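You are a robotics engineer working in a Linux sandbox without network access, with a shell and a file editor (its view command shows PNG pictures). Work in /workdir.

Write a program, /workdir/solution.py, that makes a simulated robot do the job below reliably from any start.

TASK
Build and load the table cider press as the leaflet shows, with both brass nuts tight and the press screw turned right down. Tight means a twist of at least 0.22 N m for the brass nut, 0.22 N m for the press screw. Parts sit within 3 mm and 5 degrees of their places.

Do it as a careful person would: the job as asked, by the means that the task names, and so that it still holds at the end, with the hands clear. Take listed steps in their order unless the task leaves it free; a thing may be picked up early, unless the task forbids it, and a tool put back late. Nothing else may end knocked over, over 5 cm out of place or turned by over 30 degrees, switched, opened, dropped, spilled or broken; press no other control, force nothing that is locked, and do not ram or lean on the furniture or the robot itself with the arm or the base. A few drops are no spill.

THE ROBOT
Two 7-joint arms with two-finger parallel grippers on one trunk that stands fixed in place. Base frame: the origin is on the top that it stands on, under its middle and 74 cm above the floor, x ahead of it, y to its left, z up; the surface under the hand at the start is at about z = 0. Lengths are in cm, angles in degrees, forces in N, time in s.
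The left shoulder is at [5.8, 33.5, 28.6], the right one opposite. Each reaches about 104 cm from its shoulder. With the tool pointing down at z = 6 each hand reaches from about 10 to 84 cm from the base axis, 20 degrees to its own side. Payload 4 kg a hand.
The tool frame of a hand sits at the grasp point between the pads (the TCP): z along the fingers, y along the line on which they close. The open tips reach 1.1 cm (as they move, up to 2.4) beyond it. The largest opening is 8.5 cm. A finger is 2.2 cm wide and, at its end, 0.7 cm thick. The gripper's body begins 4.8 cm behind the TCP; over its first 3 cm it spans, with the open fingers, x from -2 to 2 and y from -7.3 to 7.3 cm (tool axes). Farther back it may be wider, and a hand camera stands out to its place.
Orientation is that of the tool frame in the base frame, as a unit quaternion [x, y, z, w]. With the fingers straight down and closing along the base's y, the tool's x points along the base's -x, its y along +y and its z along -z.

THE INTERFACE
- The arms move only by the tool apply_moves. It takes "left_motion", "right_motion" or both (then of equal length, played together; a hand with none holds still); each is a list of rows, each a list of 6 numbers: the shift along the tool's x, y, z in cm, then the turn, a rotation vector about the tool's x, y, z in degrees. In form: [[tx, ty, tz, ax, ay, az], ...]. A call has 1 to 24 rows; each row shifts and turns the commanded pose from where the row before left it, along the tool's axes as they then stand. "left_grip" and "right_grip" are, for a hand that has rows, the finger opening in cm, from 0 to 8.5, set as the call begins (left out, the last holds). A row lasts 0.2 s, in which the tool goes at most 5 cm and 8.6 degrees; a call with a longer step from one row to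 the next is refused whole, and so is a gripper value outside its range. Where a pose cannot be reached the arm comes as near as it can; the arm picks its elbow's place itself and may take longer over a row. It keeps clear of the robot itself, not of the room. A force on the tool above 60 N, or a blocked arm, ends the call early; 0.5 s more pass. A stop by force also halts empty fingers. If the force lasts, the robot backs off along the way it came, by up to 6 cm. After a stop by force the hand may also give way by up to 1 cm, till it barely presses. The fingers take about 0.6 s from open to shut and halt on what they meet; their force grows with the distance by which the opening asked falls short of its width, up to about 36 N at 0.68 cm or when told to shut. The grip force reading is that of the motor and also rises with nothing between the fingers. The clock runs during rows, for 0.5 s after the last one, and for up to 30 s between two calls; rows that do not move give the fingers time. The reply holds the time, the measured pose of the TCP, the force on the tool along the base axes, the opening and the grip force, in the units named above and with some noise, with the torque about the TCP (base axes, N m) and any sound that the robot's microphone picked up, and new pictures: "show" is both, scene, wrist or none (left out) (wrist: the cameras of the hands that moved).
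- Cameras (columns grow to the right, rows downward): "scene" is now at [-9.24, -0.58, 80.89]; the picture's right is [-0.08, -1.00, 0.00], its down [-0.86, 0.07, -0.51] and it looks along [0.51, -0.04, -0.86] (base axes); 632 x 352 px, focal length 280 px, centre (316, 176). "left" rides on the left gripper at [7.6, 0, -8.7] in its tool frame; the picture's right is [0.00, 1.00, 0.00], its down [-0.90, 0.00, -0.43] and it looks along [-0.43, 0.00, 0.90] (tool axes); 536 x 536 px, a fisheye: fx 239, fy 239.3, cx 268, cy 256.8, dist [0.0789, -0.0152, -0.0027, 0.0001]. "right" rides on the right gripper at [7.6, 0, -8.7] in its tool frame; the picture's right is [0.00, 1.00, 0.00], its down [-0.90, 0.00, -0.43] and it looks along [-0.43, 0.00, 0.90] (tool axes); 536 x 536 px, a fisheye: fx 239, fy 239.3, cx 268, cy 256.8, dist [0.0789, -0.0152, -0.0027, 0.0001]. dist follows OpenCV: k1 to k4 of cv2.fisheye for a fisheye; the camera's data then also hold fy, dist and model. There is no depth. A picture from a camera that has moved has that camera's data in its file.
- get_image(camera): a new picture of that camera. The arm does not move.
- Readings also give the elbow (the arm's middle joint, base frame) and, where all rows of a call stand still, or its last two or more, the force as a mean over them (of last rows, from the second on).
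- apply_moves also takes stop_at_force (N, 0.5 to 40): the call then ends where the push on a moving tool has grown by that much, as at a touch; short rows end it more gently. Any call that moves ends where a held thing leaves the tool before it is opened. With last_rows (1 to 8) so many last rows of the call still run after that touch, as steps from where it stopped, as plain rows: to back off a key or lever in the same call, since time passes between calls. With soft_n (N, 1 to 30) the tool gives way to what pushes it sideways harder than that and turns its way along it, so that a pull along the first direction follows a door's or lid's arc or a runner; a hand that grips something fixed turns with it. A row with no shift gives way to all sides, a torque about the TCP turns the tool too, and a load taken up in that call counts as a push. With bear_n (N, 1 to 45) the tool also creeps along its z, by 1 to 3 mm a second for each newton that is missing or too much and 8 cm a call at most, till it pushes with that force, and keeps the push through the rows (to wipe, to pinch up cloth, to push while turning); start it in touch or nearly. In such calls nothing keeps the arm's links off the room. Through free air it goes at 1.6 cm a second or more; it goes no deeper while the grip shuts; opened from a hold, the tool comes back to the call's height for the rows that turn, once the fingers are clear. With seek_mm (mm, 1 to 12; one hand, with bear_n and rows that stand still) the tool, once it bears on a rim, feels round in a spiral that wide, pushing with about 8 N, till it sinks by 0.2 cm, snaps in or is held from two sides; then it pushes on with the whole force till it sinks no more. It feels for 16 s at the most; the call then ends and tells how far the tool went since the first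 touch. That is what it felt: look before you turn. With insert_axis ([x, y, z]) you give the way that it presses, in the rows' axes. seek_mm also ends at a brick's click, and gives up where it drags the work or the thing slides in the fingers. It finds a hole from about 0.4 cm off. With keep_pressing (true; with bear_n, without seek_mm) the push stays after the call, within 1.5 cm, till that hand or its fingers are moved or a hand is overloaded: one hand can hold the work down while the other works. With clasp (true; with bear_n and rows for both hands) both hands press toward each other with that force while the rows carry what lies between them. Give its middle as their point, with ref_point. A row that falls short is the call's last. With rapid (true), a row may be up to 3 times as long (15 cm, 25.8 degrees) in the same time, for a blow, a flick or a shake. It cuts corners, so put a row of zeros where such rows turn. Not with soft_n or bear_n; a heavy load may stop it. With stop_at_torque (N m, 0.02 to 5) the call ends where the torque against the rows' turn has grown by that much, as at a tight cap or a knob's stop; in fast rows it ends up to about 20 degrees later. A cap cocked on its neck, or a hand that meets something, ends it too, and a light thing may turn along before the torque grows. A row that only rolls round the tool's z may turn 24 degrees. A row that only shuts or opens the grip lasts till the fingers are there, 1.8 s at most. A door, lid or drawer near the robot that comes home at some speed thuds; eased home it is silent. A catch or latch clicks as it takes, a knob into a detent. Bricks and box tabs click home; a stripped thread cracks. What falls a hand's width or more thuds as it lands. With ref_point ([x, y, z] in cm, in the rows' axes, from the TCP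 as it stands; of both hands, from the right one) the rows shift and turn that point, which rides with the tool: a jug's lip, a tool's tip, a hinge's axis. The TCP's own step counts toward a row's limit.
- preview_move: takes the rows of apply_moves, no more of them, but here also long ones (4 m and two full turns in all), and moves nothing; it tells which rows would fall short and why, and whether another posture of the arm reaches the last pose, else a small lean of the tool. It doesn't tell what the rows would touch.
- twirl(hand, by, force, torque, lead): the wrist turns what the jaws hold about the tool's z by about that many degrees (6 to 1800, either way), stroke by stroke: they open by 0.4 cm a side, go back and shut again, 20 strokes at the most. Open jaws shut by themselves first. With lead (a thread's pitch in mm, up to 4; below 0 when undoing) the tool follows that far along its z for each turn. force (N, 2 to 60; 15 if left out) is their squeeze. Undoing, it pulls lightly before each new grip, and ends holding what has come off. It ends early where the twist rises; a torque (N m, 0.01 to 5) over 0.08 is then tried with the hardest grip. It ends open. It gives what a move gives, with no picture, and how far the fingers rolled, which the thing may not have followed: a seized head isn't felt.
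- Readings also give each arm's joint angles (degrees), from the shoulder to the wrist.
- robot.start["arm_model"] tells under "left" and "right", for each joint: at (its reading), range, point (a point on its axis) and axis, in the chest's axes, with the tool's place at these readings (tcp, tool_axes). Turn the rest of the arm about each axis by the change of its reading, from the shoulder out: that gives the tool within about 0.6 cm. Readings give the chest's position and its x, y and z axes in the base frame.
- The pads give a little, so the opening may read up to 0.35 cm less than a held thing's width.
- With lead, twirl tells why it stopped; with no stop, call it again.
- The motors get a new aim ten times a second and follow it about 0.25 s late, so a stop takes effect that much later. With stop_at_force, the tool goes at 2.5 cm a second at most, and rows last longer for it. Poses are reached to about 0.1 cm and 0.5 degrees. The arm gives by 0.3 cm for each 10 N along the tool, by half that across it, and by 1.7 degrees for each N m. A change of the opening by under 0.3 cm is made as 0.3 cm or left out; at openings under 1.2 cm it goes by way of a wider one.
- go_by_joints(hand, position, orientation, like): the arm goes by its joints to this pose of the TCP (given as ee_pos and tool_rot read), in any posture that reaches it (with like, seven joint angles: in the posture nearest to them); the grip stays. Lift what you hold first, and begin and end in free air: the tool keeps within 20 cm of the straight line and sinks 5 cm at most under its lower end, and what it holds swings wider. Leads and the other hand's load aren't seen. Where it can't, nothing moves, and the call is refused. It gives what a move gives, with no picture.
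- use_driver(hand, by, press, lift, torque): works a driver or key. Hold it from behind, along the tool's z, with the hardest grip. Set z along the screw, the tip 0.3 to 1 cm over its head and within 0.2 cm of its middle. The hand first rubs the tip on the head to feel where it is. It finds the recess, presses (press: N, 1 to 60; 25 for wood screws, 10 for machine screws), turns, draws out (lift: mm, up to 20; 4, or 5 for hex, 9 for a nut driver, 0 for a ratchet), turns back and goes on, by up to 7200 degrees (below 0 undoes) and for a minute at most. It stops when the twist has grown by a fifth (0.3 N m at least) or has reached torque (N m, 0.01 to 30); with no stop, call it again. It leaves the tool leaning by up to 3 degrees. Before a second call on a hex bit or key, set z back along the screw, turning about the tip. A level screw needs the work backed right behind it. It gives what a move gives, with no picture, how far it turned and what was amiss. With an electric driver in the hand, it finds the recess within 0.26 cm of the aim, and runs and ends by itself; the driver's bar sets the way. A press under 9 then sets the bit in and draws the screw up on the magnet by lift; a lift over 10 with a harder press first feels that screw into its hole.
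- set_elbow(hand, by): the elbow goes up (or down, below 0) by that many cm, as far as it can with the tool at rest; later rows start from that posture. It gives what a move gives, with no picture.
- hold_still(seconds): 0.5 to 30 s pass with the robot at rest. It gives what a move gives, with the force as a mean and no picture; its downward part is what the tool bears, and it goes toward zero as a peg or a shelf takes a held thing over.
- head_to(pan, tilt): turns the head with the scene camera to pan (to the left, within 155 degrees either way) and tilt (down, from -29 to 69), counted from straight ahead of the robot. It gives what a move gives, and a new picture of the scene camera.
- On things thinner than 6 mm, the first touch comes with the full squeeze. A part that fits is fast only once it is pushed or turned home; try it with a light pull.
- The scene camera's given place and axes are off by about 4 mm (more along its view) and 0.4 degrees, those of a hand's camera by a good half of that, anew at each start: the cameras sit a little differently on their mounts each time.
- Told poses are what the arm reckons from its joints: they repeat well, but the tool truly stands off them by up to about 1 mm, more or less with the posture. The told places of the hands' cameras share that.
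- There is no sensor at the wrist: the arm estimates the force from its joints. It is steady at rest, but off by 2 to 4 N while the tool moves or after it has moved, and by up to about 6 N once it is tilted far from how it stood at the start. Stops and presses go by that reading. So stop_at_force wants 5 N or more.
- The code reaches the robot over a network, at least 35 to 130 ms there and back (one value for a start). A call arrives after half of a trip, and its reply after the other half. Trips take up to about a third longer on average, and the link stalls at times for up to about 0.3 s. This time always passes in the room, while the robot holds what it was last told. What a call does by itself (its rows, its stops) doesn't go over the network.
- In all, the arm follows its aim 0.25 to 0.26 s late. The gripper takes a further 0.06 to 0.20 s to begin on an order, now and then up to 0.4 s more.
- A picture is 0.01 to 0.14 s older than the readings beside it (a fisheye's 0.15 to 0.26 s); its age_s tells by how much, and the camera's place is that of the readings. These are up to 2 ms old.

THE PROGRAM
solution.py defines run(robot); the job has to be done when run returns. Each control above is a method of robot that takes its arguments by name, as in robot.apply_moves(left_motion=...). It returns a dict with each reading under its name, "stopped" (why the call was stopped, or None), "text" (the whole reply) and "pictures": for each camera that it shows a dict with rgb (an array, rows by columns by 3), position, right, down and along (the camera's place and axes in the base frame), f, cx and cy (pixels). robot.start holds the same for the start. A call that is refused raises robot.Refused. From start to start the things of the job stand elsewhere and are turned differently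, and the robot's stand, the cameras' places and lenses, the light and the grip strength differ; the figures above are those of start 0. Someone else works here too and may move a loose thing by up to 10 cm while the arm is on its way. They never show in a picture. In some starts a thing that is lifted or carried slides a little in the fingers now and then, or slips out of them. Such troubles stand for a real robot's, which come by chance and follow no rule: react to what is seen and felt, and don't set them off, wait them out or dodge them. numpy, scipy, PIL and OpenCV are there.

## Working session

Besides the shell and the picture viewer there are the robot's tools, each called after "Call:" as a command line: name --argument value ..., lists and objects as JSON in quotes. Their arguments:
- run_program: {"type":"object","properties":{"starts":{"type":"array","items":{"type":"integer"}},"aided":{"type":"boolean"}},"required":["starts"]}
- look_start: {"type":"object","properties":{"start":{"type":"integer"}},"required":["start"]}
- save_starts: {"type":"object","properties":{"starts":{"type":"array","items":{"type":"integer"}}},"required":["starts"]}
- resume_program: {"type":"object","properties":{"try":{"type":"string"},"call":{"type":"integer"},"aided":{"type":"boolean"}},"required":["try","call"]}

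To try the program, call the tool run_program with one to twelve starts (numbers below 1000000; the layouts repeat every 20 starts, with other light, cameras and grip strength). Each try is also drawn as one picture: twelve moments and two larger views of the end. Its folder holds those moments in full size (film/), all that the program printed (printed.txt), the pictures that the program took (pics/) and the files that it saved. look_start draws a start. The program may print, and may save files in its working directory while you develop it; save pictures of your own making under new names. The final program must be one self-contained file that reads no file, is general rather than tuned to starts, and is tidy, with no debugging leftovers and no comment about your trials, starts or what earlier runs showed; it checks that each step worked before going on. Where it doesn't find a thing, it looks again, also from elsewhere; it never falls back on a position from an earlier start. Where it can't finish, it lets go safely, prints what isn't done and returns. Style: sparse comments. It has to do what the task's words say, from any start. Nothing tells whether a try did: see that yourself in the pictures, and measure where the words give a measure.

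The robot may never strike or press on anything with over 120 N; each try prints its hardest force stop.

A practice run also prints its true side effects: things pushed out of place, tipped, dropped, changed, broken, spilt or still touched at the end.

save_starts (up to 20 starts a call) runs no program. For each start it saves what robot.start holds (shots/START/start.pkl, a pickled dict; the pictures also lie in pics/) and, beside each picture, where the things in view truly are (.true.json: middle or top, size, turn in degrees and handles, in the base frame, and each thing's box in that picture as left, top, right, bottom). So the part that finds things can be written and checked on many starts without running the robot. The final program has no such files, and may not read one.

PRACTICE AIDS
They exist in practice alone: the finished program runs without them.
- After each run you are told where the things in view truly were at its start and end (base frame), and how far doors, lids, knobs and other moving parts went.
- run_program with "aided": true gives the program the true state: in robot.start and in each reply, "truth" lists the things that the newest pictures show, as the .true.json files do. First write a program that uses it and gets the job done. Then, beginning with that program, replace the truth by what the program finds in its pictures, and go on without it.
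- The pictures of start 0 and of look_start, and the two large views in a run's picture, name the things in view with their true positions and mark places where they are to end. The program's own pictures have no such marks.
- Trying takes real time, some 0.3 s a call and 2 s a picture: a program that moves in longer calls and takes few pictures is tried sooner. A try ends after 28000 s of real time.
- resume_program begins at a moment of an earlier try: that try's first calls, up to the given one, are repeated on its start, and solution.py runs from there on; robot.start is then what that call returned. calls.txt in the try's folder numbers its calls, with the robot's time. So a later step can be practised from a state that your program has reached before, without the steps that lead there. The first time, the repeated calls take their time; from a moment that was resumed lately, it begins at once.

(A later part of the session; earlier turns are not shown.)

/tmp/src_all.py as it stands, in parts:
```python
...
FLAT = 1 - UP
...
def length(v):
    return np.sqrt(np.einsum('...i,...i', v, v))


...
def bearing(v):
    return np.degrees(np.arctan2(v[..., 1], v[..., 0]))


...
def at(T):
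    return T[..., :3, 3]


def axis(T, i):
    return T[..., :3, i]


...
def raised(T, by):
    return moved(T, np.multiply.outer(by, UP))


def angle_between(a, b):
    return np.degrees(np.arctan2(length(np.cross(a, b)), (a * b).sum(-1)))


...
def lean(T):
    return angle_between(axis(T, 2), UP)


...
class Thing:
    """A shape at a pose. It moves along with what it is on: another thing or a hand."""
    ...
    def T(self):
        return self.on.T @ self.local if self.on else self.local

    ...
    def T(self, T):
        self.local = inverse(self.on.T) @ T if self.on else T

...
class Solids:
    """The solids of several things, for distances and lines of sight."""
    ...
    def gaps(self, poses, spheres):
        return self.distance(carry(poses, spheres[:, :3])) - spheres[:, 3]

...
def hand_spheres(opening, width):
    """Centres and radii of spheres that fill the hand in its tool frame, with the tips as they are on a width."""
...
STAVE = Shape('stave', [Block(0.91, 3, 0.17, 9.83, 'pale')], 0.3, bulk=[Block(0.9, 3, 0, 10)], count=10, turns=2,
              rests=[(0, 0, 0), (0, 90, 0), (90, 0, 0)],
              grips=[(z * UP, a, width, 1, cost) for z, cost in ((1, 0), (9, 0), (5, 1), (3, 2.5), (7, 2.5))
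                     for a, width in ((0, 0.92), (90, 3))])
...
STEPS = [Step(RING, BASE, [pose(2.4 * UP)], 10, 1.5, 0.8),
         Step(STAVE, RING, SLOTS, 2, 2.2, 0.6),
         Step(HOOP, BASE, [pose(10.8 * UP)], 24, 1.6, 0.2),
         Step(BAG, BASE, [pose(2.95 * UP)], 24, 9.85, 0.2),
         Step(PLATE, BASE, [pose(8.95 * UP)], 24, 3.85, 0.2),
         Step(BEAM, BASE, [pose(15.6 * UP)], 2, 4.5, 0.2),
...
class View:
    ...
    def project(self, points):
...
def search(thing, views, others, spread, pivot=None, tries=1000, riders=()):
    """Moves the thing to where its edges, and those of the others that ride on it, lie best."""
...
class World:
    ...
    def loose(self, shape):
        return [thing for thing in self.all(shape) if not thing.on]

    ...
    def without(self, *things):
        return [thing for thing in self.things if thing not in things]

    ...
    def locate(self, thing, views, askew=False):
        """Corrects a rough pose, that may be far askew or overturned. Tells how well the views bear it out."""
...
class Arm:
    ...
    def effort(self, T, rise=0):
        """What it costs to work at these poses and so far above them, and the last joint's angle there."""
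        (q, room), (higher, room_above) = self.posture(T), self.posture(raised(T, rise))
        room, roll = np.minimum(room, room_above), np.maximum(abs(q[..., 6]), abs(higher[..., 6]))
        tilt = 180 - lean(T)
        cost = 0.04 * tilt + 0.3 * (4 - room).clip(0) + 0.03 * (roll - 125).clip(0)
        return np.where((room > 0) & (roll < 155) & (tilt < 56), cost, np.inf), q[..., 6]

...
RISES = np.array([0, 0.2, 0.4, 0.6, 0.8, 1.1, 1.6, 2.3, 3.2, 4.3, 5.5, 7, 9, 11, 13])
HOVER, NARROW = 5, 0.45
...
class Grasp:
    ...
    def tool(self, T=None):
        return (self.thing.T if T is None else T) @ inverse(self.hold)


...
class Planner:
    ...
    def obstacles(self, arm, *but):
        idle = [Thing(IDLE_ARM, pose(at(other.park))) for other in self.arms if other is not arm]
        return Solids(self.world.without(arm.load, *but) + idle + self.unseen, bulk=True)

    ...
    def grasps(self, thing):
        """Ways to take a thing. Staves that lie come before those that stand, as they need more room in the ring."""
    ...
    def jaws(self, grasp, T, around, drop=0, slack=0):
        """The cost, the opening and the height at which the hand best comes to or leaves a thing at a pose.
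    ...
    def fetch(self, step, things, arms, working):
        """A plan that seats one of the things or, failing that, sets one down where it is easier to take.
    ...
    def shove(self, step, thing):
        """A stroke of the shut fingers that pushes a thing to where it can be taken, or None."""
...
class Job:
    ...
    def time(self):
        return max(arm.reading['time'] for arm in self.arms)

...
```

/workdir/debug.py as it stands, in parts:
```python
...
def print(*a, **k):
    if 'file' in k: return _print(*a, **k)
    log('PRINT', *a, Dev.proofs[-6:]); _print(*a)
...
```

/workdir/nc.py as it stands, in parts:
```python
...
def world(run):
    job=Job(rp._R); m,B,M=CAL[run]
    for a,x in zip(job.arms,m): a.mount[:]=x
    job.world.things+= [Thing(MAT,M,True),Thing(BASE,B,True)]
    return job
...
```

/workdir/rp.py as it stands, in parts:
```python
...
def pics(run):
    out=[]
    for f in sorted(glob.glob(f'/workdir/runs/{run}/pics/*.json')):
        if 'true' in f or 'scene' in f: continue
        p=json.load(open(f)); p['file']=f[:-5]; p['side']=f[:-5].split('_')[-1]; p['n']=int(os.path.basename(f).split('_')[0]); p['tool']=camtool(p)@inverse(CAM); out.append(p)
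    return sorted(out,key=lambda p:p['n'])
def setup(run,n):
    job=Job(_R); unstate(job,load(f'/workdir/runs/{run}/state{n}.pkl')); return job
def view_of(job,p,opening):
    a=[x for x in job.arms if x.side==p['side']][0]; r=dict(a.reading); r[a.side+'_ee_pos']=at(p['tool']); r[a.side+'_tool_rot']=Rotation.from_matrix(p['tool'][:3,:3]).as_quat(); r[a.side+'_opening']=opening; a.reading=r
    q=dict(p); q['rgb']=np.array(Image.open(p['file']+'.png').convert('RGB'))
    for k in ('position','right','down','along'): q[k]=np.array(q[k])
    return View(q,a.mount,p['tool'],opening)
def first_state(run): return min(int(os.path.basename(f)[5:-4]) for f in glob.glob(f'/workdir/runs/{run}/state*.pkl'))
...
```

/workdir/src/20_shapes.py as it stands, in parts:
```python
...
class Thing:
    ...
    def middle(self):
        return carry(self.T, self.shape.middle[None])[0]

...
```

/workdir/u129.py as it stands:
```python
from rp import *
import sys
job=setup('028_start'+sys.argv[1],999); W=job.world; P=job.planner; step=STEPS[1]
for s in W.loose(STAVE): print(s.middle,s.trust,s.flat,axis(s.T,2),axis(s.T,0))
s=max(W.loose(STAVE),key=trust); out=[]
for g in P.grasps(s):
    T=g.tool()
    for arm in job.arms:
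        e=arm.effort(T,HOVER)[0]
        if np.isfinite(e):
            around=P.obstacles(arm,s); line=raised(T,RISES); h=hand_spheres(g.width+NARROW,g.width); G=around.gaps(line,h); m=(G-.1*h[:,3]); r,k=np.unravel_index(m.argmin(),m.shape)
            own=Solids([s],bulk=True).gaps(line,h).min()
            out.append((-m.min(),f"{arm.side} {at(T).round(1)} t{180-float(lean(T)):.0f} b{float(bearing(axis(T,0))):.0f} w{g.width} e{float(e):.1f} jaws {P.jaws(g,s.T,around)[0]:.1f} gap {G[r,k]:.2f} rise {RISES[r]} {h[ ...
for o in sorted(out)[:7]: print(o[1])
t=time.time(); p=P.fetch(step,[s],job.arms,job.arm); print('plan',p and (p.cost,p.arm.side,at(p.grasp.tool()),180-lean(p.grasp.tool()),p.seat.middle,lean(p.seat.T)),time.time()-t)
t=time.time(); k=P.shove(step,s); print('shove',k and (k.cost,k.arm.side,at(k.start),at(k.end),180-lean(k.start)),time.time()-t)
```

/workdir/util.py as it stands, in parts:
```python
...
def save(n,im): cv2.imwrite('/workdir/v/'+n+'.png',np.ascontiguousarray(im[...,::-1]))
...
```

```bash
cd /workdir; export OMP_NUM_THREADS=1; (python3 u129.py 129 > /tmp/a129.txt 2>&1 &) ; python3 u129.py 139 > /tmp/a139.txt 2>&1; sleep 2; cat /tmp/a129.txt /tmp/a139.txt; ls runs/028_start139/pics | tail -20; ls runs/028_start139/film; tail -5 runs/028_start139/calls.txt
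```

```text
[10.27  1.99  1.29] 0.6085811018542225 False [-0.18  0.98  0.08] [-0.    0.08 -1.  ]
left [11.1 -2.7  2.8] t36 b-79 w3 e2.2 jaws inf gap 0.15 rise 5.5 [-0.5, 3.4, -2.9, 2.0] own 0.22
left [11.2 -2.9  2.7] t45 b-79 w3 e2.6 jaws inf gap 0.29 rise 0.0 [0.0, 0.0, -31.0, 5.2] own 0.22
left [9.5 5.9 3.7] t1 b-79 w3 e1.0 jaws inf gap -0.27 rise 0.0 [0.0, 0.0, -11.0, 4.8] own 0.22
left [11.1 -2.5  2.8] t24 b-79 w3 e1.8 jaws inf gap -0.66 rise 4.3 [-0.5, 3.4, -2.9, 2.0] own 0.22
left [10.8 -1.   2.5] t52 b-79 w3 e2.8 jaws inf gap -1.04 rise 0.0 [8.3, 0.0, -10.0, 3.2] own 0.21
left [11.2 -3.   2.5] t52 b-79 w3 e2.8 jaws inf gap -0.89 rise 0.4 [0.0, 0.0, -31.0, 5.2] own 0.22
left [10.8 -0.9  2.7] t45 b-79 w3 e2.6 jaws inf gap -1.25 rise 5.5 [-0.5, 3.4, -2.9, 2.0] own 0.21
plan None 0.312760591506958
shove (np.float64(13.496396153163108), 'right', array([9.3 , 9.35, 4.06]), array([10.59,  4.52,  4.06]), np.float64(23.99999999999997)) 6.458072900772095
[60.18  4.32  2.48] 0.3646282334897368 False [-0.67  0.74  0.07] [-0.03  0.06 -1.  ]
right [62.   2.2  4. ] t36 b133 w3 e2.4 jaws inf gap 0.04 rise 0.0 [0.5, -3.4, -2.9, 2.0] own 0.21
left [63.   1.1  3.9] t12 b-48 w3 e1.6 jaws inf gap -0.20 rise 0.0 [0.8, 2.1, 1.4, 0.4] own 0.21
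right [63.   1.1  3.9] t12 b-48 w3 e0.5 jaws inf gap -0.20 rise 0.0 [0.8, 2.1, 1.4, 0.4] own 0.21
right [63.   1.1  3.9] t12 b132 w3 e0.5 jaws inf gap -0.20 rise 0.0 [-0.8, -2.1, 1.4, 0.4] own 0.21
right [63.2  0.9  4. ] t24 b132 w3 e1.5 jaws inf gap -0.21 rise 0.0 [-0.8, -2.1, 0.8, 0.4] own 0.21
right [63.4  0.7  4. ] t36 b133 w3 e2.6 jaws inf gap -0.22 rise 0.0 [-0.8, -2.1, 0.8, 0.4] own 0.21
right [61.9  2.4  4. ] t24 b132 w3 e1.3 jaws inf gap -0.08 rise 0.0 [0.5, -3.4, -2.9, 2.0] own 0.21
plan None 1.3699061870574951
shove None 32.87474489212036
897_left.json
897_left.png
899_left.json
899_left.png
901_left.json
901_left.png
903_left.json
903_left.png
906_left.json
906_left.png
910_right.json
910_right.png
912_right.json
912_right.png
914_right.json
914_right.png
916_right.json
916_right.png
918_right.json
918_right.png
00_0s.png
01_36s.png
02_119s.png
03_171s.png
04_276s.png
05_404s.png
06_623s.png
07_858s.png
08_1075s.png
09_1259s.png
10_1573s.png
11_1835s.png
854 1807.4 s apply_moves
855 1808.3 s apply_moves
856 1810.6 s apply_moves
857 1811.5 s apply_moves
858 1834.8 s apply_moves
```

```bash
cd /workdir; cat > w1.py <<'E'
from rp import *
import sys
run='028_start139'
P=pics(run)
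tgt=np.array([60.4,3.8,3.8])
rows=[]
for p in P[-200:]:
    d=tgt-np.array(p['position']); a=angle_between(d,np.array(p['along']))
    if a<35: rows.append((float(length(d)),float(a),p['n'],p['side']))
print(len(P),P[-1]['n']); print(sorted(rows)[:30])
E
python3 w1.py
```

```text
333 918
[(26.455472023760983, 30.574293724708866, 529, 'right'), (26.47030600503137, 31.871412355960416, 774, 'right'), (26.633341885689074, 19.325740674185816, 821, 'left'), (26.826414221807582, 11.719756223717875, 695, 'right'), (27.29100950862756, 10.221078684247475, 573, 'left'), (27.31108749207911, 30.716371074966766, 895, 'left'), (27.604131937085068, 8.110013430067818, 495, 'left'), (27.654616251179476, 28.10892504793744, 650, 'left'), (27.781034897929914, 24.429844641896928, 733, 'left'), (28.034441317779102, 4.579119300870922, 897, 'left'), (28.234353188978847, 23.894658070886514, 878, 'left'), (28.240973779244936, 4.1952943133589295, 652, 'left'), (28.30259882060303, 23.805721002025464, 606, 'right'), (28.90060379992086, 6.089786920163083, 735, 'left'), (29.107076459170546, 16.41055894096677, 634, 'left'), (29.52098575589914, 8.828616344057695, 527, 'right'), (29.591390639846587, 14.450780251845632, 474, 'left'), (29.851815690172014, 13.920468376381605, 614, 'right'), (30.198163851466205, 21.311771972814483, 497, 'left'), (30.538456084091745, 16.17770348963797, 729, 'left'), (30.597243339882763, 22.553977977434773, 827, 'left'), (30.664728924286937, 28.460687100733665, 825, 'left'), (30.967365080032234, 22.66827121236332, 499, 'left'), (31.183089968763525, 26.964308125129943, 782, 'right'), (31.25332622297985, 26.92472974845017, 693, 'right'), (31.336887209804356, 26.01111281660268, 654, 'left'), (31.373316687911718, 34.75852950571152, 859, 'right'), (31.56749910905202, 30.281789106137794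, 554, 'left'), (31.930413401645776, 30.433005413057202, 533, 'right'), (32.00180307420193, 31.489123191573206, 863, 'right')]
```

```bash
cd /workdir; cat > w2.py <<'E'
from rp import *
import sys
run='028_start139'
job=setup(run,999); W=job.world
P={p['n']:p for p in pics(run)}
s=W.loose(STAVE)[0]
tiles=[]
for n in (897,821,695,774):
    v=view_of(job,P[n],8.5)
    im=np.array(Image.open(P[n]['file']+'.png').convert('RGB'))
    px=v.project(s.hull) if hasattr(v,'project') else None
    if isinstance(px,tuple): px=px[0]
    c=px.mean(0).astype(int)
    x0,y0=np.clip(c-80,0,536-160)
    t=cv2.resize(im[y0:y0+160,x0:x0+160],None,fx=4,fy=4,interpolation=cv2.INTER_CUBIC)
    for q in px: cv2.circle(t,tuple(((q-[x0,y0]+0.5)*4).astype(int).tolist()),2,(0,0,255),-1)
    tiles.append(t)
Image.fromarray(np.vstack([np.hstack(tiles[:2]),np.hstack(tiles[2:])])).save('v/w139.png')
E
python3 w2.py; cat src/30_vision*
```

```text
# ---------------------------------------------------------------- pictures

TONES = {  # ranges of log(red / green), log(green / blue) and log(brightness)
    'red': [(0.5, 3), (-0.3, 0.6), (3, 6)],
    'black': [(-0.15, 0.25), (-0.15, 0.25), (0, 4.5)],
    'wood': [(0.17, 0.6), (0.28, 0.8), (4, 5.4)],
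    'pale': [(0, 0.31), (0.19, 0.6), (4.7, 6)],
    'teal': [(-0.3, -0.04), (-0.15, 0.2), (4.3, 5.5)],
    'brass': [(-0.02, 0.65), (0.65, 2), (3.3, 6)],
    'steel': [(-0.02, 0.28), (-0.1, 0.33), (3, 6)],
    'white': [(-0.03, 0.15), (-0.1, 0.15), (5, 6)],
}


def likeness(rgb, colour):
    r, g, b = np.moveaxis(np.log(rgb.clip(0) + 10), -1, 0)
    miss, glare = 0, (rgb[..., 1] - 235).clip(0) / 30
    for tone, (low, high), slack in zip((r - g, g - b, (r + g + b) / 3), TONES[colour], (0.035, 0.05 + glare, 0.2)):
        miss = miss + ((tone - tone.clip(low, high)) / slack) ** 2
    return np.exp(-miss / 2)


def edge_field(rgb, faint):
    """Edge strength from 0 to 1 as a complex number whose angle is twice that of the gradient."""
    light = cv2.blur(rgb.mean(-1), (5, 5)) + 40
    slope = (cv2.Scharr(rgb, -1, 1, 0) + 1j * cv2.Scharr(rgb, -1, 0, 1)) / (32 * light[..., None])
    return ((slope ** 2).sum(-1) / ((abs(slope) ** 2).sum(-1) + faint ** 2)).astype(np.complex64)


def sample(image, uv, how=cv2.INTER_LINEAR):
    flat = np.nan_to_num(uv).reshape(-1, 2).astype(np.float32)
    grid = np.resize(flat, (len(flat) // 512 + 1, 512, 2))
    return cv2.remap(image, grid, None, how).reshape(-1, *image.shape[2:])[:len(flat)].reshape(
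        uv.shape[:-1] + image.shape[2:])


class View:
    """A picture. For a hand's camera, mount is that hand's correction of the camera's place, shared by its views."""

    def __init__(self, picture, mount=None, tool=None, opening=0):
        u, _, v = np.linalg.svd(np.column_stack([picture[k] for k in ('right', 'down', 'along')]))
        self.told = pose(picture['position'], Rotation.from_matrix(u @ v).as_rotvec(degrees=True))
        self.mount = np.zeros(6) if mount is None else mount
        self.focal = picture['f'] + 1j * picture.get('fy', picture['f'])
        self.centre, self.bulge = picture['cx'] + 1j * picture['cy'], picture.get('dist')
        self.rgb = cv2.GaussianBlur(np.asarray(picture['rgb'], np.float32), (0, 0), 0.6)
        self.field = edge_field(cv2.GaussianBlur(self.rgb, (0, 0), 0.7), 0.03).view(np.float32).reshape(
            *self.rgb.shape[:2], 2)
        clear = np.ones(self.rgb.shape[:2], np.uint8)
        if tool is not None:
            middle = round(picture['cx']), round(picture['cy'])
            clear = cv2.circle(0 * clear, middle, round(1.14 * picture['f']), 1, -1)
            for corners in finger_outlines(opening):
                cv2.fillConvexPoly(clear, cv2.convexHull(self.project(carry(tool, corners)).astype(np.int32)), 0)
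        self.clear = cv2.erode(clear, np.ones((7, 7), np.uint8), borderValue=0)
        self.strange = np.ones_like(clear)

    @property
    def frame(self):
        return self.told @ pose(self.mount[:3], self.mount[3:])

    def project(self, points):
        frame = self.frame
        x, y, z = np.moveaxis((points - at(frame)) @ frame[:3, :3], -1, 0)
        scale = 1 / np.maximum(z, 1e-3)
        if self.bulge is not None:
            out = np.hypot(x, y) + 1e-9
            angle = np.arctan2(out, z)
            scale = angle * np.polyval([*self.bulge[::-1], 1], angle * angle) / out
        return np.stack([x * scale * self.focal.real + self.centre.real,
                         y * scale * self.focal.imag + self.centre.imag], -1)

    def shows(self, uv):
        return sample(self.clear, uv, cv2.INTER_NEAREST) > 0

    def trace(self, shape, T):
        """Edge points of a shape at one pose or many, their pixels, their normals there, and which are in view."""
        points, directions, facing = shape.seen_from(carry(inverse(T), at(self.frame)[None])[..., 0, :])
        uv = self.project(carry(T, points))
        along = self.project(carry(T, points + 0.02 * directions)) - uv
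        return points, uv, unit(along[..., ::-1] * [1, -1]), facing & self.shows(uv)

    def open_edges(self, thing, solids):
        points, uv, normals, seen = self.trace(thing.shape, thing.T)
        seen[seen] = ~solids.hides(carry(thing.T, points[seen]), at(self.frame))
        return points[seen], uv[seen], normals[seen], seen

    def explain(self, things):
        """Strikes out the edges that known things account for."""
        solids = Solids(things)
        self.strange[:] = 1
        for thing in things:
            if isinstance(thing.shape, Shape):
                points, uv, normals, _ = self.open_edges(thing, solids)
                half = 0.5 * thing.shape.gap * self.focal.real / length(carry(thing.T, points) - at(self.frame))
                along = normals[:, ::-1] * [1, -1] * half[:, None]
                cv2.polylines(self.strange, np.int32(np.stack([uv - along, uv + along], 1).round()), False, 0, 2)

    def stain(self, colour, things):
        """Where the picture has a colour; little of it counts on known things that have it too."""
        tint = likeness(self.rgb, colour).astype(np.float32)
        cover = np.ones_like(tint)
        for thing in things:
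            if isinstance(thing.shape, Shape) and colour in thing.shape.colours:
                corners = carry(thing.T, thing.shape.patches[thing.shape.colours == colour, 0])
                outline = cv2.convexHull(self.project(corners).clip(-5000, 5000).astype(np.int32))
                cv2.fillConvexPoly(cover, outline, 0.2)
        return tint * cv2.erode(cover, np.ones((5, 5)))

    def merit(self, shape, T, opened):
        _, uv, normals, seen = self.trace(shape, T)
        field = sample(self.field, uv).view(np.complex64)[..., 0]
        return ((field * (normals @ [1, -1j]) ** 2).real * (seen & opened)).sum(-1)

    def tints(self, thing, solids):
        """How well the thing's open upper faces have their colours."""
        points, normals = carry(thing.T, thing.shape.patches[:, 0]), thing.shape.patches[:, 1] @ thing.T[:3, :3].T
        uv, eye = self.project(points), at(self.frame)
        facing = ((unit(eye - points) * normals).sum(-1) > 0.3) & (normals[:, 2] > 0.5)
        seen = facing & self.shows(uv) & ~solids.hides(points, eye)
        rgb, colours = sample(self.rgb, uv[seen]), thing.shape.colours[seen]
        return [likeness(rgb[colours == colour], colour) for colour in set(colours)]

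    def nearest_edges(self, uv, normals, reach):
        """Offset in pixels along each normal to the best edge within reach, and that edge's strength from 0 to 1."""
        steps = np.arange(-reach - 1.5, reach + 1.6, 0.5)
        line = uv[:, None] + steps[:, None] * normals[:, None]
        sides = [sample(self.rgb, line + k * normals[:, None, ::-1] * [1, -1], cv2.INTER_CUBIC) for k in (-1, 0, 1)]
        profile = sum(sides) / 3
        slope = length(profile[:, 2:] - profile[:, :-2])
        askew = length(sides[2] - sides[0])[:, 2:-2] / 2
        peak = (slope[:, 1:-1] >= slope[:, 2:]) & (slope[:, 1:-1] > slope[:, :-2]) & (slope[:, 1:-1] > 1.5 * askew)
        merit = peak * np.sqrt(slope[:, 1:-1]) * np.exp(-0.5 * (steps[2:-2] / reach) ** 2)
        i, j = np.arange(len(uv)), merit.argmax(1)
        a, b, c = slope[i, j], slope[i, j + 1], slope[i, j + 2]
        contrast = (b / (profile[i, j + 2].mean(-1) + 40)) ** 2 * peak[i, j]
        return steps[j + 2] + (0.25 * (a - c) / np.minimum(a - 2 * b + c, -1e-6)).clip(-0.5, 0.5), \
            contrast / (contrast + 0.045 ** 2)


def about(T, pivot, x):
    """A pose changed by shifts and turns in a pivot's frame."""
    return pivot @ pose(x[..., :3], x[..., 3:]) @ inverse(pivot) @ T


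def climb(merit, T, pivot, spread, tries):
    """The best pose by some merit, among random shifts and turns within a spread that narrows."""
    random, best = np.random.default_rng(1), np.zeros((1, 6))
    for share, count in ((1, tries), (0.3, tries // 2), (0.1, tries // 4)):
        x = np.vstack([best, best[np.arange(count) % len(best)] + random.uniform(-share, share, (count, 6)) * spread])
        best = x[np.argsort(-merit(about(T, pivot, x)))[:8]]
    return about(T, pivot, best[0])


def search(thing, views, others, spread, pivot=None, tries=1000, riders=()):
    """Moves the thing to where its edges, and those of the others that ride on it, lie best."""
    solids, back = Solids(others + [thing]), inverse(thing.T)
    shown = [(view, part.shape, back @ part.T, view.open_edges(part, solids)[3])
             for view in views for part in (thing, *riders)]
    thing.T = climb(lambda T: sum(view.merit(shape, T @ local, opened) for view, shape, local, opened in shown),
                    thing.T, pose(thing.middle) if pivot is None else pivot, spread, tries)


def fit(thing, views, others, spread, pivot=None, reaches=(3, 2, 1.5, 1), calibrate=False, riders=()):
    """Draws the thing's edges onto those in the pictures; spread tells how far it may be from where it is now.
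    With calibrate, the mount of the views is corrected too."""
    pivot = pose(thing.middle) if pivot is None else pivot
    start, x = thing.T, np.r_[np.zeros(6), views[0].mount]
    stiffness = 1 / np.r_[np.maximum(spread, 1e-4), [0.25 if calibrate else 1e-4] * 6] ** 2
    for reach in reaches:
        solids = Solids(others + [thing])
        slopes, offsets, weights = [], [], []
        for view, part in itertools.product(views, (thing, *riders)):
            points, uv, normals, _ = view.open_edges(part, solids)
            points = carry(part.T, points)
            offset, strength = view.nearest_edges(uv, normals, reach)
            pull = np.stack([((view.project(points + 0.01 * e) - uv) * normals).sum(-1) for e in np.eye(3)], -1) / 0.01
            slopes.append(np.hstack([sign * slope @ T[:3, :3] for sign, T in ((1, pivot), (-1, view.frame))
                                     for slope in (pull, np.radians(np.cross(points - at(T), pull)))]))
            offsets.append(offset)
            weights.append(strength)
        J, offset, strength = np.vstack(slopes), np.concatenate(offsets), np.concatenate(weights)
        known = x * np.repeat([1, calibrate], 6)
        step = np.zeros(12)
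        for tolerance in (1.5, 0.7, 0.4, 0.3):
            weight = strength / (1 + ((offset - J @ step) / (tolerance * reach)) ** 2) ** 2
            step = np.linalg.solve(J.T * weight @ J + np.diag(stiffness), J.T * weight @ offset - stiffness * known)
        x += step
        thing.T = about(start, pivot, x[:6])
        if calibrate:
            views[0].mount[:] = x[6:]


def proof(thing, views, others, new=False):
    """How well the pictures bear out the thing, from 0 to 1, or None if they show too little of it.
    Edges of all directions have to be there, and for a new thing known edges count for less."""
    solids = Solids(others + [thing])
    scores, counts, tints = [], [], [[0.5]]
    for view in views:
        _, uv, normals, _ = view.open_edges(thing, solids)
        offset, strength = view.nearest_edges(uv, normals, 1.5)
        one, other = [sample(view.rgb, uv + (offset[:, None] + side) * normals) for side in (-2.5, 2.5)]
        step = (length(one - other) / ((one + other).mean(-1) / 2 + 40)) ** 2
        found = np.sqrt(strength) * step / (step + 0.1 ** 2) * np.exp(-(offset / 1.2) ** 4)
        if new:
            found *= 0.4 + 0.6 * sample(view.strange, uv + offset[:, None] * normals, cv2.INTER_NEAREST)
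        weights = (normals @ heading(np.arange(0, 180, 15))[:, :2].T) ** 6
        mean = found.sum() / (len(found) + 1)
        scores.append(np.sqrt(mean * ((found @ weights + 2 * mean) / (weights.sum(0) + 2)).min()))
        counts.append(len(found))
        tints += view.tints(thing, solids)
    if sum(counts) < 0.09 * len(thing.shape.edges) * (len(views) if new else 1):
        return None
    return np.average(scores, weights=counts) * np.interp(np.concatenate(tints).mean(), [0, 0.5], [0.3, 1])


def best_views(views, place, count=5):
    shown = [view for view in views if view.shows(view.project(place[None]))[0]]
    return sorted(shown, key=lambda view: length((at(view.frame) - place) * [1.5, 1.5, 1]))[:count]


class Map:
    """The pictures laid over one another on a level plane, where things at that height come out sharp."""

    def __init__(self, views, height, scale, colours, region):
        self.corner, self.scale = np.r_[region[0] - region[1], height], scale
        count = int(2 * region[1] * scale)
        coarse = (np.arange(count // 4) * 4 + 1.5) / scale
        points = self.corner + np.stack(np.broadcast_arrays(coarse, coarse[:, None], 0), -1)
        size = (count // 4 * 4,) * 2
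        self.field, self.tints, total = 0, dict.fromkeys(colours, 0), 1e-3
        for view in views:
            ray = points - at(view.frame)
            uv = view.project(points).astype(np.float32)
            weight = view.shows(uv) * (30 / length(ray)) ** 2 * unit(ray)[..., 2].clip(max=0) ** 4
            weight = cv2.resize(cv2.erode(weight.astype(np.float32), np.ones((3, 3))), size)
            soft = cv2.GaussianBlur(view.rgb, (0, 0), max(0.1, view.focal.real / abs(ray[0, 0, 2]) / scale / 2.5))
            rgb, strange = [cv2.remap(image, cv2.resize(uv, size), None, cv2.INTER_LINEAR)
                            for image in (soft, view.strange)]
            self.field = self.field + weight * strange * edge_field(rgb, 0.04)
            for colour in colours:
                self.tints[colour] = self.tints[colour] + weight * likeness(rgb, colour)
            total = total + weight
        total += 0.03
        self.field = self.field / total
        self.tints = {colour: (tint / total).astype(np.float32) for colour, tint in self.tints.items()}

    def place(self, pixels):
        return self.corner + np.insert(np.asarray(pixels, float), 2, 0, -1) / self.scale

    def spread(self, image, points, weights):
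        """The weighted sum of the image at these offsets from each pixel."""
        cells = np.round(points[:, :2] * self.scale).astype(int)
        edge = abs(cells).max()
        kernel = np.zeros((2 * edge + 1,) * 2, np.float32)
        np.add.at(kernel, (cells[:, 1] + edge, cells[:, 0] + edge), weights)
        return cv2.filter2D(image, -1, kernel, borderType=cv2.BORDER_CONSTANT)


def likely_poses(shape, rest, floor, views, region):
    """Poses of a shape that rests in a given way on a floor, by matching its look from above."""
    hull = carry(rest, shape.hull)
    rest = moved(rest, [*-(hull.min(0) + hull.max(0))[:2] / 2, floor - hull[:, 2].min()])
    alone, eye = Solids([Thing(shape, rest)]), 500 * UP
    points, directions, seen = shape.seen_from(carry(inverse(rest), eye[None])[0])
    points, directions = carry(rest, points), directions @ rest[:3, :3].T
    seen &= ~alone.hides(points, eye) & (abs(directions[:, 2]) < 0.7)
    height = np.median(points[seen, 2])
    seen &= abs(points[:, 2] - height) < 2.5
    points, normals = points[seen], unit(directions[seen, :2]) @ [-1j, 1]
    patches = carry(rest, shape.patches[:, 0])
    up = (shape.patches[:, 1] @ rest[2, :3] > 0.5) & ~alone.hides(patches, eye) & (abs(patches[:, 2] - height) < 3.5)
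    patches, colours = patches[up], shape.colours[up]
    size = length(points[:, :2]).max()
    scale = np.clip(20 / size, 1, 5)
    plan = Map(views, height, scale, set(colours), region)
    field = cv2.GaussianBlur(np.stack([plan.field.real, plan.field.imag], -1), (0, 0), 0.7)
    period = 360 / shape.turns if shape.turns else 1
    if lean(rest) > 1:
        period = 180 if shape is STAVE else 360
    yaws = np.linspace(0, period, int(np.radians(period) * size * scale / 2) + 1, endpoint=False)
    scores = []
    for yaw in yaws:
        wanted = (normals * np.exp(1j * np.radians(yaw))) ** 2 / len(normals)
        outline = carry(spin(yaw), points)
        edges = plan.spread(field[..., 0], outline, wanted.real) + plan.spread(field[..., 1], outline, wanted.imag)
        tint = sum(plan.spread(plan.tints[c], carry(spin(yaw), patches[colours == c]), 1 / (colours == c).sum())
                   for c in plan.tints) / len(plan.tints)
        scores.append(edges * (0.4 + tint))
    best, which = np.max(scores, 0), np.argmax(scores, 0)
    peaks = np.argwhere((best == cv2.dilate(best, np.ones((7, 7)))) & (best > 0.1))
    peaks = peaks[np.argsort(-best[tuple(peaks.T)])[:60]]
    return [level(plan.place(p[::-1]) * FLAT, yaws[which[tuple(p)]]) @ rest for p in peaks]


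def stray_poses(shape, views, things, region):
    """Poses in which a shape, however it lies, covers patches of its colours that known things leave unexplained."""
    stains = {(view, colour): view.stain(colour, things) for view in views for colour in set(shape.colours)}
    solids, main, under = Solids(things, bulk=True), shape.colours[0], shape.patches[:, 0] - 0.15 * shape.patches[:, 1]
    cores = {colour: under[shape.colours == colour] for colour in set(shape.colours)}
    cores = {colour: points[::len(points) // 40 + 1] for colour, points in cores.items()}

    def cover(points, colour, views):
        found, total = 0, 0.3
        for view in views:
            uv = view.project(points)
            weight = view.shows(uv) * (30 / length(points - at(view.frame))) ** 2
            found, total = found + weight * sample(stains[view, colour], uv), total + weight
        return found / total

    def merit(T, views):
        inside = (solids.distance(carry(T, cores[main][::2])) < -0.1).mean(-1)
        return sum(cover(carry(T, points), colour, views).mean(-1) * (1 + (colour == main))
                   for colour, points in cores.items()) - 2 * inside

    steps = np.arange(-region[1], region[1])
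    cells = np.stack(np.meshgrid(region[0][0] + steps, region[0][1] + steps, np.arange(0.5, 12), indexing='ij'), -1)
    volume = cover(cells, main, views).astype(np.float32)
    volume = cv2.blur(volume, (2, 2)) - cv2.blur(volume, (13, 13))
    for _ in range(6):
        seed = cells[np.unravel_index(volume.argmax(), volume.shape)]
        volume[length(cells - seed) < shape.size + 2] = -1
        near, T = best_views(views, seed), pose(seed - cores[main].mean(0))
        for spread in ([shape.size / 3] * 3 + [180] * 3, [0.7] * 3 + [20] * 3):
            T = climb(lambda T: merit(T, near), T, pose(carry(T, cores[main]).mean(0)), spread, 1000)
        yield T
```

View /workdir/v/w139.png

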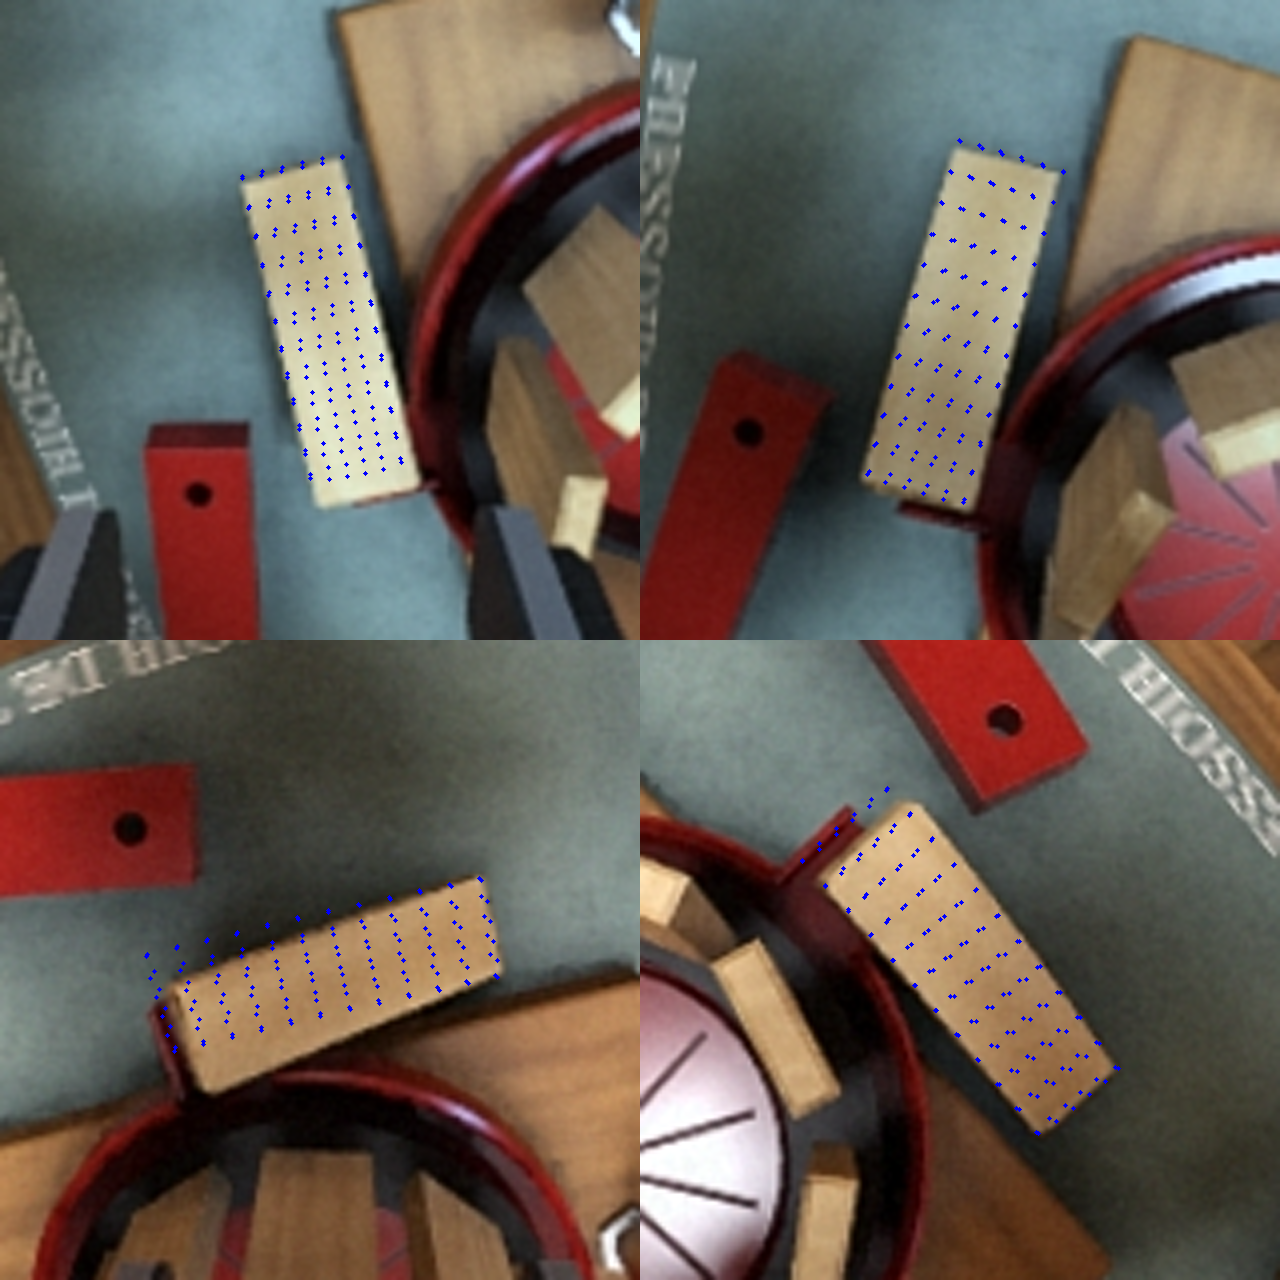

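```bash
cd /workdir; export OMP_NUM_THREADS=1; cat > w3.py <<'E'
from rp import *
run='028_start139'
job=setup(run,999); W=job.world; Pl=job.planner
P={p['n']:p for p in pics(run)}
s=W.loose(STAVE)[0]; T0=s.T.copy()
for ns in ((897,821,695,774),(529,573,895,650),(733,878,652,606)):
    views=[view_of(job,P[n],8.5) for n in ns]
    s.T=T0; others=W.without(s); t=time.time()
    g=Thing(STAVE,T0)
    search(g,views,others,[1.2,1.2,2,30,30,15],None,4000)
    W.things.remove(s); sc=W.locate(g,views,askew=True); W.things.append(s)
    print(ns,sc,g.middle,axis(g.T,2),axis(g.T,0),time.time()-t)
    s.T=g.T; s.trust=sc
    t=time.time(); p=Pl.fetch(STEPS[1],[s],job.arms,job.arm); print('plan',p and (p.cost,p.arm.side,at(p.grasp.tool()),180-lean(p.grasp.tool()),p.seat.middle,lean(p.seat.T)),time.time()-t)
E
python3 w3.py
```

```text
(897, 821, 695, 774) 0.6331180295956813 [60.3   3.9   4.05] [-0.63  0.63  0.46] [-0.34  0.3  -0.89] 1.2707488536834717
plan None 1.1270155906677246
(529, 573, 895, 650) 0.6346585226382364 [60.3   4.05  3.86] [-0.64  0.63  0.44] [-0.27  0.35 -0.89] 1.1953191757202148
plan None 1.2332189083099365
(733, 878, 652, 606) 0.6520766548760489 [60.24  4.03  3.91] [-0.66  0.63  0.42] [-0.32  0.27 -0.91] 1.223381519317627
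plan None 1.1911041736602783
```

```bash
cd /workdir; export OMP_NUM_THREADS=1; cat > w4.py <<'E'
from rp import *
for run in ('028_start129','021_start109','019_start29'):
    print(run)
    for p in pics(run):
        if length((at(p['tool'])-[10.3,2,0])*FLAT)<12 and at(p['tool'])[2]<16: print('  ',p['n'],p['side'],at(p['tool']).round(1),round(180-float(lean(p['tool']))),round(float(bearing(axis(p['tool'],0)))))
    f=sorted(glob.glob(f'/workdir/runs/{run}/state*.pkl')); print(f)
    try:
        job=setup(run,first_state(run))
        print([ (s.middle.round(1).tolist(),axis(s.T,2).round(2).tolist()) for s in job.world.loose(STAVE) if s.middle[0]<20])
    except Exception as e: print(e)
E
python3 w4.py; grep -v apply_moves runs/028_start129/calls.txt | tail -20; grep -n "def hand_spheres" -A22 src/20_shapes.py
```

```text
028_start129
['/workdir/runs/028_start129/state37.pkl', '/workdir/runs/028_start129/state999.pkl']
[([12.8, 18.7, 6.2], [0.0, 0.0, 1.0]), ([18.0, 27.3, 6.2], [-0.0, -0.0, 1.0]), ([5.2, 16.4, 6.2], [-0.0, -0.0, 1.0]), ([10.3, 2.0, 1.1], [-0.19, 0.98, 0.07]), ([13.8, 37.8, 0.5], [-0.64, 0.76, 0.0])]
021_start109
   296 left [11.  -3.2  7.8] 36 -78
   323 right [13.6  5.3  9.1] 13 84
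[]
min() iterable argument is empty
019_start29
   88 left [16.4 -7.8  2.6] 25 -61
   90 left [16.8 -7.9  6.8] 24 -60
[]
min() iterable argument is empty
395 751.8 s set_elbow
456 861.9 s set_elbow
488 918.5 s set_elbow
499 936.8 s set_elbow
532 999.6 s set_elbow
551 1032.3 s set_elbow
596 1108.0 s set_elbow
670 1242.5 s set_elbow
702 1299.6 s set_elbow
773 1427.3 s set_elbow
794 1470.6 s set_elbow
797 1475.2 s set_elbow
814 1504.4 s set_elbow
861 1587.1 s set_elbow
864 1596.0 s set_elbow
881 1624.3 s set_elbow
895 1648.8 s set_elbow
902 1658.3 s set_elbow
937 1722.7 s set_elbow
941 1732.0 s set_elbow
197:def hand_spheres(opening, width):
198-    """Centres and radii of spheres that fill the hand in its tool frame, with the tips as they are on a width."""
199-    y, z = opening / 2, finger_tip(width)
200-    half = [(x, y + 0.37, z - back, 0.37) for x in (-0.78, 0, 0.78) for back in (0.37, 1, 1.6)]
201-    half += [(x, y + out, z - back, r) for x in (-0.5, 0.5) for out, back, r in ((0.65, 2.5, 0.7), (1.7, 5.3, 2))]
202-    half += [(0, y + 1.2, z - 3.7, 1.25), (0, y / 2 + 2.6, -4.6, 2.2), (0, 4.1 + 0.28 * y, -6.7, 2.5),
203-             (0, 1.8, -6.7, 2.5), (5.5, 2, -15.2, 3.7)]
204-    middle = [(0, 0, z - 5.4, 1.6), (5, 0, -9.5, 2.9), (8.3, 0, -10, 3.2), (0, 0, -11, 4.8)]
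205-    middle += [(0, 0, -back, 5.2) for back in (16, 21, 26, 31)]
206-    return np.vstack([half, np.multiply(half, [1, -1, 1, 1]), middle])
```

```bash
cd /workdir; export OMP_NUM_THREADS=1; cat > w5.py <<'E'
from rp import *
run='028_start139'
job=setup(run,999); W=job.world; P=job.planner; step=STEPS[1]
Q={p['n']:p for p in pics(run)}
s=W.loose(STAVE)[0]; T0=s.T.copy()
views=[view_of(job,Q[n],8.5) for n in (529,573,895,650)]
g=Thing(STAVE,T0); search(g,views,W.without(s),[1.2,1.2,2,30,30,15],None,4000)
W.things.remove(s); s.trust=W.locate(g,views,askew=True); W.things.append(s); s.T=g.T
out=[]
for g in P.grasps(s):
    T=g.tool()
    for arm in job.arms:
        e=arm.effort(T,HOVER)[0]
        if np.isfinite(e):
            around=P.obstacles(arm,s); line=raised(T,RISES); h=hand_spheres(g.width+NARROW,g.width); G=around.gaps(line,h); m=(G-.1*h[:,3]); r,k=np.unravel_index(m.argmin(),m.shape)
            own=Solids([s],bulk=True).gaps(line,h).min()
            out.append((-m.min(),f"{arm.side} {at(T).round(1)} t{180-float(lean(T)):.0f} b{float(bearing(axis(T,0))):.0f} w{g.width} e{float(e):.1f} jaws {P.jaws(g,s.T,around)[0]:.1f} gap {G[r,k]:.2f} rise {RISES[r]} {h[k].round(1).tolist()} own {own:.2f}"))
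for o in sorted(out)[:12]: print(o[1])
t=time.time(); k=P.shove(step,s); print('shove',k and (k.cost,k.arm.side,at(k.start),at(k.end),180-lean(k.start)),time.time()-t)
print([ (t.shape.name,t.middle.round(1).tolist()) for t in W.things if hasattr(t.shape,'name') and length(t.middle-s.middle)<18])
E
python3 w5.py
```

```text
right [62.1  2.2  4.1] t36 b136 w3 e2.3 jaws inf gap -0.06 rise 0.0 [-0.8, -2.1, 0.8, 0.4] own 0.17
left [63.   1.2  4. ] t12 b-46 w3 e1.5 jaws inf gap -0.09 rise 0.0 [0.8, 2.1, 0.8, 0.4] own 0.18
right [63.   1.2  4. ] t12 b-46 w3 e0.5 jaws inf gap -0.09 rise 0.0 [0.8, 2.1, 0.8, 0.4] own 0.18
right [63.   1.2  4. ] t12 b134 w3 e0.5 jaws inf gap -0.09 rise 0.0 [-0.8, -2.1, 0.8, 0.4] own 0.18
right [63.2  1.   4.1] t24 b135 w3 e1.4 jaws inf gap -0.10 rise 0.0 [-0.8, -2.1, 0.8, 0.4] own 0.20
right [63.3  0.9  4.1] t36 b136 w3 e2.5 jaws inf gap -0.11 rise 0.0 [-0.8, -2.1, 0.8, 0.4] own 0.20
right [61.9  2.3  4.2] t24 b135 w3 e1.2 jaws inf gap 0.03 rise 0.0 [0.5, -3.4, -2.9, 2.0] own 0.17
left [61.7  2.5  4.3] t12 b-46 w3 e1.0 jaws inf gap -0.29 rise 0.0 [0.0, 2.9, -1.3, 1.2] own 0.17
right [61.7  2.5  4.3] t12 b-46 w3 e0.5 jaws inf gap -0.29 rise 0.0 [0.0, 2.9, -1.3, 1.2] own 0.17
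right [61.7  2.5  4.3] t12 b134 w3 e0.5 jaws inf gap -0.29 rise 0.0 [0.0, -2.9, -1.3, 1.2] own 0.17
left [62.8  1.5  3.9] t3 b-46 w3 e0.1 jaws inf gap -0.26 rise 0.0 [-0.5, 3.4, -2.9, 2.0] own 0.17
right [62.8  1.5  3.9] t3 b-46 w3 e0.1 jaws inf gap -0.26 rise 0.0 [-0.5, 3.4, -2.9, 2.0] own 0.17
shove None 13.699811458587646
[('base', [49.7, -0.8, 11.2]), ('mat', [53.2, 2.7, 0.6]), ('foot ring', [49.7, -0.8, 4.7]), ('beam', [55.2, 20.7, 2.2]), ('stave', [52.6, 5.1, 8.6]), ('stave', [54.4, -5.4, 8.6]), ('stave', [55.5, 2.3, 8.6]), ('stave', [44.9, 3.8, 8.6]), ('stave', [56.2, -1.7, 8.6]), ('stave', [46.8, -6.8, 8.6]), ('stave', [48.5, 5.7, 8.6]), ('stave', [60.3, 4.1, 3.9])]
```

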